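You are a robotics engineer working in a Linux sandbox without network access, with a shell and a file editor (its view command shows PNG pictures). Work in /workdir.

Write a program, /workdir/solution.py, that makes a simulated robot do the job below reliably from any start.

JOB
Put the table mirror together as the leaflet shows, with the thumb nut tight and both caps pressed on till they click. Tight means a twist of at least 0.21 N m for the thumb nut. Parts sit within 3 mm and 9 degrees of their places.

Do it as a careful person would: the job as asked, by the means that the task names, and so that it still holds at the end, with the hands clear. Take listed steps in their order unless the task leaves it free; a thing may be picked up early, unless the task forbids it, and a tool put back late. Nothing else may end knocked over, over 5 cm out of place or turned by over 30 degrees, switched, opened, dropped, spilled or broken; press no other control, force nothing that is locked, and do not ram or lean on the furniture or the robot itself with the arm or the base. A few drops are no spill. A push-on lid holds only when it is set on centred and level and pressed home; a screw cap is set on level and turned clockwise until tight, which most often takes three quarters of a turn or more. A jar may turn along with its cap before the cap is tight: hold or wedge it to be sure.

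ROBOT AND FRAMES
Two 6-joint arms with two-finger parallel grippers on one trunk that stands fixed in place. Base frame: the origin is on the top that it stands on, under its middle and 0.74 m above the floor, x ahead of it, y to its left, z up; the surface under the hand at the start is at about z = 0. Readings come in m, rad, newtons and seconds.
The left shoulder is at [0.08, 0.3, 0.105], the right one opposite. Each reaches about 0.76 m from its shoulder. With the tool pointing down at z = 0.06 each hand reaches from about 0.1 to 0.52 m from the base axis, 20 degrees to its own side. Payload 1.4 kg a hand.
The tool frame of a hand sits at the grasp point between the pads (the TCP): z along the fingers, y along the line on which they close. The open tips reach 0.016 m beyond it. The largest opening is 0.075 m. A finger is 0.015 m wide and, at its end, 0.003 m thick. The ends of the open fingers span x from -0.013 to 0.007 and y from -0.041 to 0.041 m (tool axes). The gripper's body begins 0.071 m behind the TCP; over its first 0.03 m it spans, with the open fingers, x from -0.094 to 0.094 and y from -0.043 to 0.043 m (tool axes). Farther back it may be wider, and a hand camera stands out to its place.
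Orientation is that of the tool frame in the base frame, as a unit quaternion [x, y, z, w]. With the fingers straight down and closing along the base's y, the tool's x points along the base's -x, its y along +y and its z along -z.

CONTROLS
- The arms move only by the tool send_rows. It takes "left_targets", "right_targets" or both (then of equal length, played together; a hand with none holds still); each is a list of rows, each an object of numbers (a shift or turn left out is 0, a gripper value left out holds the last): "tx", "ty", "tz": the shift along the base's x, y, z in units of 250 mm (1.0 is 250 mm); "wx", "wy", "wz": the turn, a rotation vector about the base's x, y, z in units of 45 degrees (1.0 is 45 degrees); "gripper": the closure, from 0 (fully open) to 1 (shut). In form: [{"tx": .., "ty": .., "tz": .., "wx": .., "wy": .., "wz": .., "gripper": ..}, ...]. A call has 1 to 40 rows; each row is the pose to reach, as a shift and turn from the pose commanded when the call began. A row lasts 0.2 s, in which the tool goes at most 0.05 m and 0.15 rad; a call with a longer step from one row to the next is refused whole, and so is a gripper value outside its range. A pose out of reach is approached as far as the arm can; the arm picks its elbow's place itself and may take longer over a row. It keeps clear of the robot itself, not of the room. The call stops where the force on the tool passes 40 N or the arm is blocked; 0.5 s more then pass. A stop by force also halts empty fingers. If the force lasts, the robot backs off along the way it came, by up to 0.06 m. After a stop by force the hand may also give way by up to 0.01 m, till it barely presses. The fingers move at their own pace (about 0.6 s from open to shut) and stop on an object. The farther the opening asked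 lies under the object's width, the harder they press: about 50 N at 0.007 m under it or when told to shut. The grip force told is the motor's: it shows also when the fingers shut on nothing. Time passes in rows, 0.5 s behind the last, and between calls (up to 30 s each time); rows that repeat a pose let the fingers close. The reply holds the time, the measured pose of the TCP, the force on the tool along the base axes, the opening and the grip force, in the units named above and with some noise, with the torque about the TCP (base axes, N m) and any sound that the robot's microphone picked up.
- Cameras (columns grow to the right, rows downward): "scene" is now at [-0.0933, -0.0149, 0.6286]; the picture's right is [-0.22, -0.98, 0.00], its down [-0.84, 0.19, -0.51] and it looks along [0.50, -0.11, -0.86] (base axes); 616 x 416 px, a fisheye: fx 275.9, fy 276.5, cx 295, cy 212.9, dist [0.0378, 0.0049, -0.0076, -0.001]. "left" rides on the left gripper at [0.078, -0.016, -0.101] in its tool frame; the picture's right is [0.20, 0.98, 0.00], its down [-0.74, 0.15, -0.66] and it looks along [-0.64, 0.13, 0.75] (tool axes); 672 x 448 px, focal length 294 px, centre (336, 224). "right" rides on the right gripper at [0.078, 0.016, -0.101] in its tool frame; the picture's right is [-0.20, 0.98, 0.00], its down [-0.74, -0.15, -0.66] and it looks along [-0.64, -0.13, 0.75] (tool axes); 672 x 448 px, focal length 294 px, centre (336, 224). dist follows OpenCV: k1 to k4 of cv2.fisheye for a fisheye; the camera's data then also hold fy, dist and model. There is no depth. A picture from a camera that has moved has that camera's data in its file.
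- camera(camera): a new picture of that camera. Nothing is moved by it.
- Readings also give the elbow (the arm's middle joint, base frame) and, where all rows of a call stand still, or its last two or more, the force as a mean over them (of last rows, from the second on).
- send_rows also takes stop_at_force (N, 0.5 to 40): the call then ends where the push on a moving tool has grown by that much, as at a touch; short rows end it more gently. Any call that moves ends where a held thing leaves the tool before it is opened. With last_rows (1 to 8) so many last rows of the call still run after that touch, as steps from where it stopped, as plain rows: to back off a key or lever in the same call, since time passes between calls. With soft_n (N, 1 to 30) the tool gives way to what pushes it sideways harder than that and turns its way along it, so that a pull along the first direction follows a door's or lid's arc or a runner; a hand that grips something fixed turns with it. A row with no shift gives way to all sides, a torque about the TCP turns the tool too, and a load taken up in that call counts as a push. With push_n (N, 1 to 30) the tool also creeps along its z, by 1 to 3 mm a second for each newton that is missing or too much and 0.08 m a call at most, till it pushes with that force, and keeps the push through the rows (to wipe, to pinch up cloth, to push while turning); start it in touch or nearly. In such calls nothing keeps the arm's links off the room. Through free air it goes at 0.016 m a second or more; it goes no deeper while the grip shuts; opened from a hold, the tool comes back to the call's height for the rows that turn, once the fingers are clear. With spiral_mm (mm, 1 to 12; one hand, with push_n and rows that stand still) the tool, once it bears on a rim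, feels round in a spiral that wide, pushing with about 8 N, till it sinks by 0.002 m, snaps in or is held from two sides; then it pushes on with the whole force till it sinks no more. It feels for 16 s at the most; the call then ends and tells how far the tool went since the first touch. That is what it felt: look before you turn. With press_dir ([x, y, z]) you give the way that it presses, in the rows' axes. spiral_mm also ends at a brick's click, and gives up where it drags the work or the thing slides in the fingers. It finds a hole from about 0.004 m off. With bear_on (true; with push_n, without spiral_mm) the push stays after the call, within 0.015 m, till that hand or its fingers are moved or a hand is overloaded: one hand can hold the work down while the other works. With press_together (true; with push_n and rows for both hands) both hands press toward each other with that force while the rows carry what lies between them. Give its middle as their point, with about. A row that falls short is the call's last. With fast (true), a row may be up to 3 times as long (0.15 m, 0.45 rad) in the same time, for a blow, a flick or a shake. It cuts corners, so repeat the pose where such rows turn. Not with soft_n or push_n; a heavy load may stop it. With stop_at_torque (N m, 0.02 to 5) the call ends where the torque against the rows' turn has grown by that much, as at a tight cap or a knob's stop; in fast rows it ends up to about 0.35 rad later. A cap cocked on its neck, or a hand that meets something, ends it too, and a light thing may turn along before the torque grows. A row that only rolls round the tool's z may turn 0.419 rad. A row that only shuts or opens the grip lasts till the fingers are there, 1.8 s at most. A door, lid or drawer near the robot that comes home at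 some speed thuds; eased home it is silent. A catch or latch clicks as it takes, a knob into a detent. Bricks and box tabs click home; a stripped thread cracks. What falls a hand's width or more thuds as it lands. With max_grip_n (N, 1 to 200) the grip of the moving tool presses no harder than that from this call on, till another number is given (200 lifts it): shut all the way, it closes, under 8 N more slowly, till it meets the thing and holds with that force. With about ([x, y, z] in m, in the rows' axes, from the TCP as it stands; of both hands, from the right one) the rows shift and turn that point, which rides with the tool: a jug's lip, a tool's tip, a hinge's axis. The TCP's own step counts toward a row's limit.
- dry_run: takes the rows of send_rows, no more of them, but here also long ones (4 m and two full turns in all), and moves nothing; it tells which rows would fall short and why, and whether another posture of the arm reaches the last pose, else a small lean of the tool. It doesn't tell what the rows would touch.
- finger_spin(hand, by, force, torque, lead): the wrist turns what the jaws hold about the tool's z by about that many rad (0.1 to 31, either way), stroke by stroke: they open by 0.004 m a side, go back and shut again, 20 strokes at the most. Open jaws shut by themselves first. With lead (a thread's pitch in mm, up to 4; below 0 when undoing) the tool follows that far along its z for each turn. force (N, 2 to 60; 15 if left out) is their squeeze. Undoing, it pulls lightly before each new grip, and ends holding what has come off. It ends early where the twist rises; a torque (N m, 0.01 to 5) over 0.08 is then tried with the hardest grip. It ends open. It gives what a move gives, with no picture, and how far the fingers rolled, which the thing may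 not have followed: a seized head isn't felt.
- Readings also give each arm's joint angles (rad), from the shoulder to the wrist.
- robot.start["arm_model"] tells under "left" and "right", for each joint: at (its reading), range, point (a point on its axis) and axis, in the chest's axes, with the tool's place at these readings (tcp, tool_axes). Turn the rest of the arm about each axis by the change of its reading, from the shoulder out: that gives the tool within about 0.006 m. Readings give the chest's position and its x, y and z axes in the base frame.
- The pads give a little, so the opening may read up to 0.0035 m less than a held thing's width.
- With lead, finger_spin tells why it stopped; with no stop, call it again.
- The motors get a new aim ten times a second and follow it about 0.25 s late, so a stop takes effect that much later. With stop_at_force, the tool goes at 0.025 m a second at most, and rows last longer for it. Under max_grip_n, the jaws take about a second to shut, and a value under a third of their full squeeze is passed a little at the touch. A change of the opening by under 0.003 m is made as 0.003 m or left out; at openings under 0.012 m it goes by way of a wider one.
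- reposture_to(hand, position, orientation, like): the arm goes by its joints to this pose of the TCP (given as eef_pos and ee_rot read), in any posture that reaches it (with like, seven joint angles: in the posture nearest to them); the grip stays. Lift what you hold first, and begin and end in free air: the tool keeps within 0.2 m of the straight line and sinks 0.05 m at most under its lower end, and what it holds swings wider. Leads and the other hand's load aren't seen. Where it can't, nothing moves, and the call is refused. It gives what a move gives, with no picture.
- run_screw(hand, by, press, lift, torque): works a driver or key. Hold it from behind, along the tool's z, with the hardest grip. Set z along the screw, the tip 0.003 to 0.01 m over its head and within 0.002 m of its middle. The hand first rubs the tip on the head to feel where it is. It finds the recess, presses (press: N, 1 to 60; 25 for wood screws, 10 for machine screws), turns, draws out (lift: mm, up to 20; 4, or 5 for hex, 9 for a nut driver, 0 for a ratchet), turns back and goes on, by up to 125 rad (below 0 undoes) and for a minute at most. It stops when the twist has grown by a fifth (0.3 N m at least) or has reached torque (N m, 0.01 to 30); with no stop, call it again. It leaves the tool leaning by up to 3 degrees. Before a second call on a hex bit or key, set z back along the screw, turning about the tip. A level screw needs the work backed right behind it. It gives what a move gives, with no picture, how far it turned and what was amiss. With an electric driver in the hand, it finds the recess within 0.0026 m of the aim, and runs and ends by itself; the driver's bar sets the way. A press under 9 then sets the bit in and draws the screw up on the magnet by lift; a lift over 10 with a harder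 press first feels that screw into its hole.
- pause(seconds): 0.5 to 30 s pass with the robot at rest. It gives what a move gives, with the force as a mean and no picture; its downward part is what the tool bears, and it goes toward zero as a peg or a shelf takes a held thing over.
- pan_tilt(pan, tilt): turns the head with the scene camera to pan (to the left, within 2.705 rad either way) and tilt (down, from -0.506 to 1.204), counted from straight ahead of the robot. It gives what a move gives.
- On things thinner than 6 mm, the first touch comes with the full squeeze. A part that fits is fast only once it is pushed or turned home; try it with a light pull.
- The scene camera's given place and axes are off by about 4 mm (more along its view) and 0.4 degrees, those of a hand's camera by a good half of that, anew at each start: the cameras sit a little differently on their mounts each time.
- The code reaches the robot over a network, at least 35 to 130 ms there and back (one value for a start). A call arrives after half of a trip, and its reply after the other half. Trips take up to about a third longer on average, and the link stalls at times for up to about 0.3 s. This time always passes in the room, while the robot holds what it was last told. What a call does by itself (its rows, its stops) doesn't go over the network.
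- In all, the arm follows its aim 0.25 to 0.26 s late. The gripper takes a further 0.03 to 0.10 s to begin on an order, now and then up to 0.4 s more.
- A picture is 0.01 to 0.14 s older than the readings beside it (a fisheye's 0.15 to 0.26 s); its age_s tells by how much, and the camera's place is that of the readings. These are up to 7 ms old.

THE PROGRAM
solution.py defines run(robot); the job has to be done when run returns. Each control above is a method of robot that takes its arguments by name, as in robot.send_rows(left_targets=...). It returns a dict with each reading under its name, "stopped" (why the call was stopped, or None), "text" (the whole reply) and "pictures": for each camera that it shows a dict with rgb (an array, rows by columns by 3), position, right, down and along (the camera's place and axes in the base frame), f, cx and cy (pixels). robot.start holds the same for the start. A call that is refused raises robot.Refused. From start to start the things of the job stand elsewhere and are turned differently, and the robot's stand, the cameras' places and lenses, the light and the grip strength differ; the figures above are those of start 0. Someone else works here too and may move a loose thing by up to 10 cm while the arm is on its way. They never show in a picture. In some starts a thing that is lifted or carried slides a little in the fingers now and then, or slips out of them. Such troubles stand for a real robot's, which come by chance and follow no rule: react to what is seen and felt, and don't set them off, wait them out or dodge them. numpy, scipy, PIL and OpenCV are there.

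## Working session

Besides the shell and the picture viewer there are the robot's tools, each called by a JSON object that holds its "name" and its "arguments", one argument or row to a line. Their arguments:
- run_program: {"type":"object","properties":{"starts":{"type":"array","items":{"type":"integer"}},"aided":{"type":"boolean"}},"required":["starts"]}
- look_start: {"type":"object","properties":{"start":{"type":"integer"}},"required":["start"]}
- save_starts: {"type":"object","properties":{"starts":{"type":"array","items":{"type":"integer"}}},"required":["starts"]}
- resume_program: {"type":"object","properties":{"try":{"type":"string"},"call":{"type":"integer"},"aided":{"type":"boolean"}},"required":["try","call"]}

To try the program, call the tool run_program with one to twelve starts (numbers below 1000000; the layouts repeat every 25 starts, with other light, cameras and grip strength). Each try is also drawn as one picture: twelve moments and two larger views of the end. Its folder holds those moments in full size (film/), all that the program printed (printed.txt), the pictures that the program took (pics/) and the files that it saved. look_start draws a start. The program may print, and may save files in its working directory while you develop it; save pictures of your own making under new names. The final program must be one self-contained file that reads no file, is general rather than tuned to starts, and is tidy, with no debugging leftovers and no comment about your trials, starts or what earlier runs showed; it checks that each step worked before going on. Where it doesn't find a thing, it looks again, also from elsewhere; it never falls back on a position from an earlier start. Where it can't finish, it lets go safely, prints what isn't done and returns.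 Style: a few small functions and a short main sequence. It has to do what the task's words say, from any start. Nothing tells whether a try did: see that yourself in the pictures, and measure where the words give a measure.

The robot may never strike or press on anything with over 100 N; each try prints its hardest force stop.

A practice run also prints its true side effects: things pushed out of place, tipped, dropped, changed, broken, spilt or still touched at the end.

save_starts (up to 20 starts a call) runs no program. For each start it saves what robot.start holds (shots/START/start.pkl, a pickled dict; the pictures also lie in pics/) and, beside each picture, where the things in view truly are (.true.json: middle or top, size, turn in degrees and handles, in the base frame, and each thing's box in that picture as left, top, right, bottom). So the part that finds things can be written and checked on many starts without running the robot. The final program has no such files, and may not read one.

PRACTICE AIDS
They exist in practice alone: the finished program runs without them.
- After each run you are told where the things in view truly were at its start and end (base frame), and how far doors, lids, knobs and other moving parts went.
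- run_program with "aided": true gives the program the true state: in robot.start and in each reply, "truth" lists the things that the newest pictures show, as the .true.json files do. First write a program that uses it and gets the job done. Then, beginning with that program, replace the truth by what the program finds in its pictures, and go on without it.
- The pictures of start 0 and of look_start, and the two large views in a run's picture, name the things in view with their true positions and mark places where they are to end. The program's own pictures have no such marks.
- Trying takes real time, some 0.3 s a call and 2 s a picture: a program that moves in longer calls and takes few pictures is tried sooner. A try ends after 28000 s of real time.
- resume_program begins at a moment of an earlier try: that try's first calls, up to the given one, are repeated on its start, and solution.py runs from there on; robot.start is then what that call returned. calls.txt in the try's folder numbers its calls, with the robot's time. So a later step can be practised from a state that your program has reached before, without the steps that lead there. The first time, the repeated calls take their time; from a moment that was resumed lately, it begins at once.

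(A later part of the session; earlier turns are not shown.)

```bash
cd /workdir && grep -v "guess" runs/024_start5/printed.txt | cut -c1-170 | tail -112
```

```text
[511] lower 14 [-0.5 -0.5 12.1 -0.2  0.1  0. ] [2.5, -1.8, 0.5]
[512] lower 7 [-0.8 -0.2  5.3 -0.3  0.2  0.2] [0.9, -0.7, 0.6]
[513] lower 0 [-0.4 -0.   2.   0.1 -0.3  0.2] [-0.3, -1.2, 3.1]
[514] lower -3 [ 0.   0.3  2.6  0.4 -0.8  0.2] [1.2, 1.1, 4.0]
[516] look l pos2 0.88/96 cro 0.95/60 mir 0.73/105 !pos1 0.32/141 nut 0.78/23 cap1 0.86/96
[516] sunk [ 1.2  0.6  3.3  0.5 -1.   0.6]
[518] look l pos2 0.74/142 mir 0.77/122 cro 0.97/40 pos1 0.69/139
[518] steer mirror [ 1.1 -1.4  0.1  0.2 -0.8 -0.3]
[520] look l pos2 0.79/138 mir 0.83/118 cro 0.97/45 pos1 0.68/141
[520] steer mirror [ 0.3  0.2 -0.1  0.1 -0.1  0.1]
[521] lower 20 [-0.3 -0.3 21.2 -0.1  0.2  0.1] [0.7, -1.4, 1.2]
[522] lower 17 [ 0.  -0.  17.3 -0.2  0.3  0.1] [0.3, -1.4, 1.1]
[523] lower 14 [-0.4 -0.1 13.8 -0.3  0.4  0.1] [0.7, -1.4, 0.7]
[524] lower 7 [-0.2  0.1  7.2 -0.2  0.3  0.1] [0.4, -2.3, 1.2]
[525] lower 0 [-0.4 -0.   0.9 -0.1  0.2  0.1] [0.5, -0.8, 0.0]
[526] lower -3 [ 1.4  0.8  1.6  0.3 -0.4 -0.1] [1.2, -1.4, 2.7]
[528] look l pos2 0.83/105 cro 0.98/60 mir 0.69/209 !pos1 0.37/139 nut 0.91/26 cap1 0.85/96
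[528] sunk [ 1.4  0.3  2.   0.2 -0.4  0.3]
[531] look l pos2 0.93/148 !cro 0.56/43 mir 0.69/138 !pos1 0.61/85
[531] in place? mirror [ 0.3 -0.3  0.5 -0.1  0.9 -0.3]
done: mirror
[531] CHECKPOINT cap1
[533] look s foo 0.78/67 rac 0.81/168 cro 0.83/95 !pos1 0.36/34 !pos2 0.45/32 !mir 0.62/112 hol 0.71/88 !cap2 0.70/30 cap1 0.72/39
[535] look r hol 0.76/119 cap2 0.88/108
[536] in place? cap 1 [ 191.3  -35.  -170.4    1.8    0.3  -42.5]
[536] pick cap 1 right 5 2.3621870392553017
[538] look r rac 0.95/113 cap1 0.85/149
[541] look r rac 0.92/76 cap1 0.84/158
[541] steer right [-0.5 -0.6 -1.3 -0.   0.2  0. ]
[543] look r rac 0.92/74 cap1 0.82/153
[543] steer right [-2.9  0.7 -0.5  0.2 -0.3  0.1]
[545] look r rac 0.93/74 cap1 0.82/151
[545] steer right [ 0.2  0.8  0.  -0.2  0.1  0.1]
[547] look r rac 0.94/83 cap1 0.85/115
[549] look r rac 0.95/86 cap1 0.86/116
[549] in hand [-0.5 -0.  -0.4  0.1  0.3  0. ]
[551] look r pos1 0.72/141 foo 0.99/110 cro 0.80/115 mir 0.69/140 cap1 0.75/116 col 0.77/30 nut 0.85/30
[551] steer cap 1 [ 1.8  1.2  9.1 -1.2 -0.3  0.2]
[553] look r pos1 0.79/106 foo 1.00/118 cro 0.82/176 mir 0.70/137 cap1 0.80/115 !pos2 0.63/36 col 0.79/41 nut 0.86/31
[553] steer cap 1 [-0.7  0.9 -1.2 -0.   0.3  0.3]
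[555] look r pos1 0.81/109 foo 1.00/115 cro 0.74/175 mir 0.81/128 cap1 0.79/115 col 0.83/41 nut 0.88/30
[555] steer cap 1 [ 0.5  0.3 -0.3  0.1  0.2 -0.3]
[556] lower 7 [ 0.3 -0.4  8.3  0.2 -0.3  0.3] [1.5, -0.5, 2.3]
[557] lower 3 [-0.6 -0.6  3.4  0.  -0.   0.2] [1.5, 0.0, 1.9]
[558] lower 0 [-0.5 -0.5  1.3  0.2 -0.1  0.2] [1.7, -0.1, 2.6]
[559] lower -3 [-0.   0.4  1.3  0.6 -0.3  0.2] [1.9, 0.0, 4.4]
[561] look r pos1 0.79/93 foo 0.99/123 cro 0.80/199 !mir 0.34/154 !pos2 0.52/35 cap1 0.75/119 !col 0.65/42 nut 0.83/30
[561] sunk [-0.  -0.2  2.4  1.1  0.1  0.1]
[564] look r !pos1 0.59/213 foo 0.98/108 cro 0.87/114 mir 0.82/190 pos2 0.75/55 cap1 0.84/148 col 0.93/29 nut 0.82/25
[564] in place? cap 1 [ 0.1  1.2  1.  -0.3  0.3 -0.6]
[566] look r pos1 0.94/133 foo 0.93/43 cro 0.84/111 mir 0.78/131 pos2 0.80/63 cap1 0.77/167 col 0.94/20 nut 0.90/37
[566] steer right [-11.2   1.  -11.8  -0.2  -0.    0.4]
[568] look r pos1 0.80/91 foo 0.99/69 cro 0.68/146 !mir 0.64/67 !pos2 0.65/42 cap1 0.78/152 col 1.00/32 nut 0.90/34
[568] steer right [ 0.6 -0.3 -0.3 -0.1 -0.1 -0.5]
[570] press 6 [-0.5 -3.6  1.6  0.8 -0.  -0.4] [-0.5, 0.5, 6.5]
[571] press 10 [ 2.1 -3.3  1.9  0.8  0.7 -0. ] [1.3, 1.2, 10.1]
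[572] press 14 [ 4.  -3.5  1.9  0.9  1.1  0.1] [0.9, 0.7, 13.9]
[573] send_rows   heard: snap
[573] press 18 [ 6.2 -3.6  2.9  1.   1.7  0.3] [0.1, 0.3, 16.7]
done: cap 1
[576] look r pos1 0.92/133 foo 0.97/39 cro 0.90/110 mir 0.81/130 pos2 0.84/62 cap1 0.76/176 col 1.00/18 nut 0.95/37
[576] CHECKPOINT cap2
[579] look s foo 0.93/66 rac 0.80/168 !cro 0.64/97 !pos2 0.52/36 !mir 0.51/112 hol 0.70/89 !cap1 0.54/55 !cap2 0.68/31
[581] look r hol 0.82/120 cap2 0.90/110
[582] in place? cap 2 [  43.4   43.2 -170.8   -0.3    0.2  -28.4]
[582] pick cap 2 left 5 2.23516417292007
[584] look l pos2 0.70/59 foo 0.80/165 cro 0.79/122 mir 0.90/71 !pos1 0.51/37 cap2 0.72/132 col 0.73/89 !nut 0.53/58
[587] look l foo 0.73/67 !cro 0.42/67 cap2 0.66/156 !mir 0.36/37 col 0.80/119 !nut 0.49/46
[587] steer left [-1.1 -0.2 -1.4  0.   0.2  0.4]
[589] look l foo 0.76/64 !cro 0.53/61 !cap2 0.61/150 !mir 0.27/34 col 0.79/119 !nut 0.47/47 cap2 0.67/165
[589] steer left [-0.6 -0.4  0.7  0.8 -0.2  0.9]
[591] look l !foo 0.65/61 !cap2 0.64/116 col 0.82/119 !nut 0.44/28
[593] look l foo 0.75/88 cro 0.74/30 cap2 0.83/115 mir 0.92/23 col 0.81/124 !nut 0.46/37
[593] in hand [ 0.1  0.  -0.4 -0.1  1.5  0.1]
[595] look l pos2 0.89/125 foo 0.99/95 cro 0.67/192 !mir 0.25/141 cap2 0.76/117 !pos1 0.51/35 col 0.88/45 nut 0.83/37
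[595] steer cap 2 [-0.8  1.2  5.7  0.7 -0.   0.2]
[597] look l pos2 0.92/115 foo 1.00/96 cro 0.77/191 !mir 0.24/133 cap2 0.76/117 !pos1 0.53/29 col 0.91/46 nut 0.88/37
[597] steer cap 2 [-0.1 -1.5  1.  -0.4  0.3  0.2]
[599] look l pos2 0.91/107 foo 1.00/102 cro 0.66/210 !mir 0.22/128 cap2 0.78/118 col 0.85/47 nut 0.80/36
[599] steer cap 2 [-0.9  0.8 -0.5  0.1  0.1 -0.1]
[601] look l pos2 0.82/112 foo 1.00/100 cro 0.78/183 !mir 0.31/117 cap2 0.74/118 pos1 0.85/40 col 0.69/46 nut 0.83/34
[601] steer cap 2 [ 2.6 -0.   0.3 -0.  -0.   0.4]
[603] look l pos2 0.90/113 foo 0.99/98 cro 0.79/197 !mir 0.20/117 cap2 0.77/118 col 0.77/46 nut 0.77/37
[603] steer cap 2 [ 0.  -1.1  0.6 -0.  -0.  -0.1]
[605] look l pos2 0.89/109 foo 1.00/101 cro 0.70/211 !mir 0.15/140 cap2 0.70/118 col 0.85/48 nut 0.83/36
[605] steer cap 2 [-1.9  0.3 -0.5  0.   0.2 -0.2]
[607] look l pos2 0.89/114 foo 1.00/97 cro 0.85/201 !mir 0.30/123 cap2 0.76/118 col 0.83/46 nut 0.86/37
[607] steer cap 2 [-0.  -0.9  0.5 -0.2 -0.2  0.1]
[608] lower 7 [-0.9  0.3  6.4  0.2  0.1  0.1] [0.2, -1.5, 2.7]
[609] lower 3 [-0.9  0.4  2.5  0.3  0.1  0. ] [1.4, -1.5, 2.4]
[610] lower 0 [-0.2  0.1  0.9  0.  -0.1 -0. ] [0.6, -1.3, 2.6]
[611] lower -3 [ 0.6 -1.2  1.  -0.8 -0.7 -0.1] [-0.1, -0.1, 4.3]
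[613] look l pos2 0.92/94 foo 1.00/103 cro 0.84/112 !mir 0.57/130 cap2 0.76/118 col 0.72/50 nut 0.85/37
[613] sunk [ 0.1 -0.6  1.8 -1.5 -1.3  0.4]
[616] look l pos2 0.85/145 foo 0.99/93 cro 0.84/204 !mir 0.35/170 pos1 0.89/38 cap2 0.75/148 !col 0.68/44 nut 0.83/31 !cap1 0.46/31
[616] in place? cap 2 [ 0.1  0.   1.6 -0.3  0.7  1.1]
[618] look l pos2 0.96/136 cro 0.92/80 !mir 0.59/106 pos1 0.87/48 cap2 0.70/144 nut 0.83/62 cap1 0.76/34
[618] steer left [ -9.1  -0.5 -11.7   0.3  -0.1   0.1]
[620] look l pos2 0.92/173 foo 1.00/15 cro 0.94/93 !mir 0.44/107 pos1 0.84/49 cap2 0.74/138 col 0.87/15 nut 0.87/66 cap1 0.77/35
[620] steer left [-0.8  0.3  1.3 -0.3  0.6  0.2]
[622] look l pos2 0.94/171 cro 0.94/87 !mir 0.55/106 pos1 0.91/48 cap2 0.73/145 nut 0.81/66 cap1 0.76/34
[622] steer left [-0.3  1.7 -0.5 -0.3 -0.4 -0.3]
[624] look l pos2 0.92/174 cro 0.91/99 !mir 0.48/106 pos1 0.89/48 cap2 0.72/134 col 0.89/13 nut 0.85/66 cap1 0.74/34
[624] steer left [ 0.3 -0.9 -0.  -0.  -0.2 -0.1]
[626] press 6 [ 0.5 -0.5  1.8  0.3 -0.1  0.2] [0.1, -0.8, 6.7]
[627] press 10 [ 2.9 -0.3  2.   0.2  0.5  0.2] [-1.1, 0.3, 10.0]
[628] press 14 [ 4.1 -0.2  2.5  0.2  0.9  0.3] [-0.1, -0.3, 12.0]
[629] send_rows   heard: snap
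[629] press 18 [ 6.3 -0.1  2.8  0.1  1.5  0.4] [-0.8, 1.4, 16.6]
done: cap 2
[632] look l pos2 0.95/127 cro 0.95/75 mir 0.71/107 pos1 0.87/48 cap2 0.76/146 nut 0.79/49 cap1 0.74/37
[634] end 1186s
```

```bash
cd /workdir && ls runs/024_start5 | head -20; ls runs/024_start5 | wc -l; du -sh runs; df -h . | tail -1; head -5 runs/024_start5/calls.txt; python - <<'E'
import json
L=json.load(open('layouts.json')); print(L['5'][:3])
import pickle
st=pickle.load(open('shots/5/start.pkl','rb')); print(st.keys()); print(st['text'][:1500])
E
cat t_det.py; cat t_far2.py | head -50
```

```text
calls.txt
ck_cap1.pkl
ck_cap2.pkl
ck_column.pkl
ck_crossbar.pkl
ck_foot.pkl
ck_mirror.pkl
ck_nut.pkl
ck_post1.pkl
ck_post2.pkl
film
film.png
ov_009.jpg
ov_017.jpg
ov_018.jpg
ov_019.jpg
ov_020.jpg
ov_022.jpg
ov_025.jpg
ov_027.jpg
218
1013M	runs
/dev/vda        252G  2.6G   79G   4% /
1 1.2 s pan_tilt
2 4.0 s send_rows
3 5.3 s send_rows
4 6.8 s send_rows
5 8.2 s send_rows
[{'name': 'mirror foot', 'centre': [0.315, 0.068, 0.044], 'size': [0.143, 0.11, 0.087], 'yaw': 157.0, 'tilt': 0, 'foot_top_z': [0.0, 0.087], 'box': [244, 146, 286, 191]}, {'name': 'cream column', 'centre': [0.457, 0.033, 0.025], 'size': [0.026, 0.026, 0.05], 'yaw': 91.0, 'tilt': 0, 'foot_top_z': [0.0, 0.05], 'box': [273, 113, 283, 131]}, {'name': 'crossbar', 'centre': [0.21, 0.377, 0.016], 'size': [0.183, 0.023, 0.032], 'yaw': 160.0, 'tilt': 0, 'foot_top_z': [0.0, 0.032], 'box': [152, 172, 172, 208]}]
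dict_keys(['stopped', 'text', 't', 'left_eef_pos', 'left_ee_rot', 'left_ft_force', 'left_moment', 'left_grip_width', 'left_finger_force', 'left_joint angles', 'left_elbow', 'right_eef_pos', 'right_ee_rot', 'right_ft_force', 'right_moment', 'right_grip_width', 'right_finger_force', 'right_joint angles', 'right_elbow', 'chest position', 'chest axes', 'head pan, tilt', 'pictures', 'arm_model'])
t: 0.0
left_eef_pos: [0.3992, 0.2947, 0.1258]
left_ee_rot: [-0.003, 1.0, -0.006, -0.004]
left_ft_force: [0.9, 0.5, 0.1]
left_moment: [-0.02, 0.01, 0.05]
left_grip_width: 0.0749
left_finger_force: 0.0
left_joint angles: [0.007, 0.445, 0.0, 1.278, 1.428, 1.559, 0.014]
left_elbow: [0.194, 0.299, 0.3429]
right_eef_pos: [0.3064, -0.2954, 0.1248]
right_ee_rot: [0.004, 1.0, 0.004, -0.007]
right_ft_force: [0.1, -0.1, -0.2]
right_moment: [0.02, -0.02, -0.04]
right_grip_width: 0.0749
right_finger_force: 0.1
right_joint angles: [0.009, 0.082, 0.0, 1.744, 1.33, 1.562, 0.016]
right_elbow: [0.1021, -0.3001, 0.3681]
chest position: [-0.0001, -0.0, 0.1052]
chest axes: [[1.0, 0.0, 0.0], [0.0, 1.0, 0.0], [0.0, 0.0, 1.0]]
head pan, tilt: [-0.031, 1.145]
import sys,json,gzip,glob
from core import *
exec(open('dev.py').read())
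KITS={"holder":{"post 1":frame([0.033,0,0.008]),"post 2":frame([-0.033,0,0.008])},"rack":{"mirror":frame([0,0,0.08])}}
def candidates(w,view,name):
    shape,back=shape_of(name),inv(w.belief.pose(view.camera))
    radius=norm(shape.paint[:,:2],axis=1).max(); step=shape.grain*0.8 if shape.grain>0.0041 else 0.004
    count=int(2*np.pi/shape.symmetry*radius/step/1.5)+1 if shape.symmetry<12 else 1
    grid=np.mgrid[-0.1:0.8:step,-0.6:0.6:step,0:1].reshape(3,-1).T
    grid=grid[view.inside(view.project(carry(back,grid)))&(carry(back,grid)[:,2]>0.03)]
    if 'leaflet' in w.parts: grid=grid[carry(inv(w.belief.pose('leaflet')),grid)[:,1]<0.08]
    kit=KITS.get(name,{}); raters={n:view.rater(n) for n in (name,*kit)}; found=[]
    for turn in spin(np.arange(count)*2*np.pi/shape.symmetry/count):
        places=grid[grid@turn[:3,1]>0.2] if name=='leaflet' else grid
        if not len(places): continue
        shifts=places@back[:3,:3].T; r=raters[name](back@turn,shifts); live=r>0.1
        if kit: r[live]=(r[live]+np.mean([raters[n](back@turn@T,shifts[live]) for n,T in kit.items()],0)); r/=2
        found+=[(r[k],frame(places[k])@turn) for k in np.argsort(-r)[:60] if r[k]>0.1]
    found.sort(key=lambda f:-f[0]); out=[]
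    while found and len(out)<4:
        r,T=found[0]; found=[f for f in found if norm((f[1]-T)[:3,3])>3*step]
        doubt=np.diag(spread([step/MM,step/MM,0.1],[0.1,0.1,min(step/radius/DEG,10)])**2)
        things=view.things; view.things={**things,**{n:back@T@M for n,M in kit.items()}}
        fit=view.fit(name,back@T,doubt,back@T); view.things=things
        share=fit[0] if fit else 0
        out.append((r,share,inv(back)@fit[1] if fit else T,step))
    return out
for s in eval(sys.argv[1]):
    d=pickle.load(gzip.open(glob.glob(f'runs/*_start{s}/survey.pkl')[0]))
    class R: start=d['start']
    th={}
    for t in d['start']['truth']+sum([x['truth'] or [] for x in d['shots']],[]): th[t['name'],round(t['centre'][0]*50),round(t['centre'][1]*50)]=t
    TO=truth_objs(list({(k[0],k[1]//1 if 'cap' in k[0] else 0,k[2] if 'post' in k[0] else 0):v for k,v in th.items()}.values()))
    w=World(R); b=w.belief; x=d['shots'][0]; w.take(x['last']); v=w.view('scene',x['pic']); o=[]; t0=time.time()
    for n in ('leaflet','foot','rack','holder','crossbar','column','cap 1','cap 2','nut'):
        C=candidates(w,v,n); G=[G for m,G in TO.items() if kind(m)==kind(n) and not any(norm((b.pose(p)-G)[:3,3])<0.02 for p in w.parts if kind(p)==kind(n))]
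        err=lambda T:min([norm((T-g)[:2,3]) for g in G]+[9])
        good=[c for c in C if err(c[2])<0.03]; bad=[c for c in C if err(c[2])>0.05]; f=lambda L:'%2.0f,%2.0f'%tuple(np.array(max(L,key=lambda c:c[0]+c[1])[:2])*99) if L else '-----'
        o.append(f"{n[:3]} {f(good)}/{f(bad)}")
        if n=='nut' and bad: o[-1]+=str(max(bad,key=lambda c:c[0]+c[1])[2][:2,3])
        if good:
            T=max(good,key=lambda c:c[0]+c[1])[2]; o[-1]+=f' {err(T)*1e3:2.0f}'
            b.define(n,T,spread([10,10,0.1],[0.1,0.1,{12:10,4:20}.get(shape_of(n).symmetry,5)])); w.parts.append(n)
            for m,M in KITS.get(n,{}).items(): b.define(m,M,spread(0.5,1),n); w.parts.append(m)
            w.arrange(v)
    print(f'{s:2d} {time.time()-t0:.0f}s','|'.join(o))
    cv2.imwrite(f'/tmp/det{s}.png',(overlay(v)*(1+cv2.resize(v.cover(),None,fx=2,fy=2)[...,None]*[0.3,0,0.3])).clip(0,255)[...,::-1])
import sys,json
import core
from core import *
exec(open('dev.py').read())
L=json.load(open('layouts.json'))
for s,name,gone in ((12,'nut',['column','crossbar','foot']),(14,'cap 2',['column','crossbar','foot','nut','mirror','post 1','post 2','cap 1'])):
    st=pickle.load(open(f'shots/{s}/start.pkl','rb'))
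    class R: start=st
    w=World(R); from_truth(w,L[str(s)]); poses=w.poses(name,*gone); P=w.belief.pose(name); print(s,unframe(P))
    from scipy.spatial import cKDTree
    trees={n:cKDTree(carry(T,shape_of(n).points)) for n,T in poses.items()}
    for side,arm in w.arms.items():
      res=[]
      for roll in (0,-10,10,-20,20,-30,30):
        for pitch in (-40,-30,-20,0,10,20,25,30,35,40,45,50):
            yaws=np.arange(-180,180,5)*DEG
            T=frame(P[:3,3]+Z*0.013,np.outer(yaws,Z))@spin(np.pi-pitch*DEG,Y)@spin(roll*DEG,X)@frame(-Z*0.008)
            q=arm.solve(T); lee=arm.room_to_move(q)
            for k in np.flatnonzero(lee>0.02):
                m,r=arm.balls(q[k]); f=carry(T[k],np.vstack([(FINGER_POINTS+Y*0.021)*[1,sg,1] for sg in(-1,1)]))
                gaps={n:min((t.query(m[4:])[0]-r[4:]).min(),t.query(f)[0].min()) for n,t in trees.items()}
                gaps['table']=min((m[17:,2]-r[17:]).min(),f[:,2].min()+0.003)
                n=min(gaps,key=gaps.get); res.append((round(gaps[n]*1e3,1),n,roll,pitch,round(yaws[k]/DEG),round(lee[k],2)))
      print(side,sorted(res)[::-1][:12])
```

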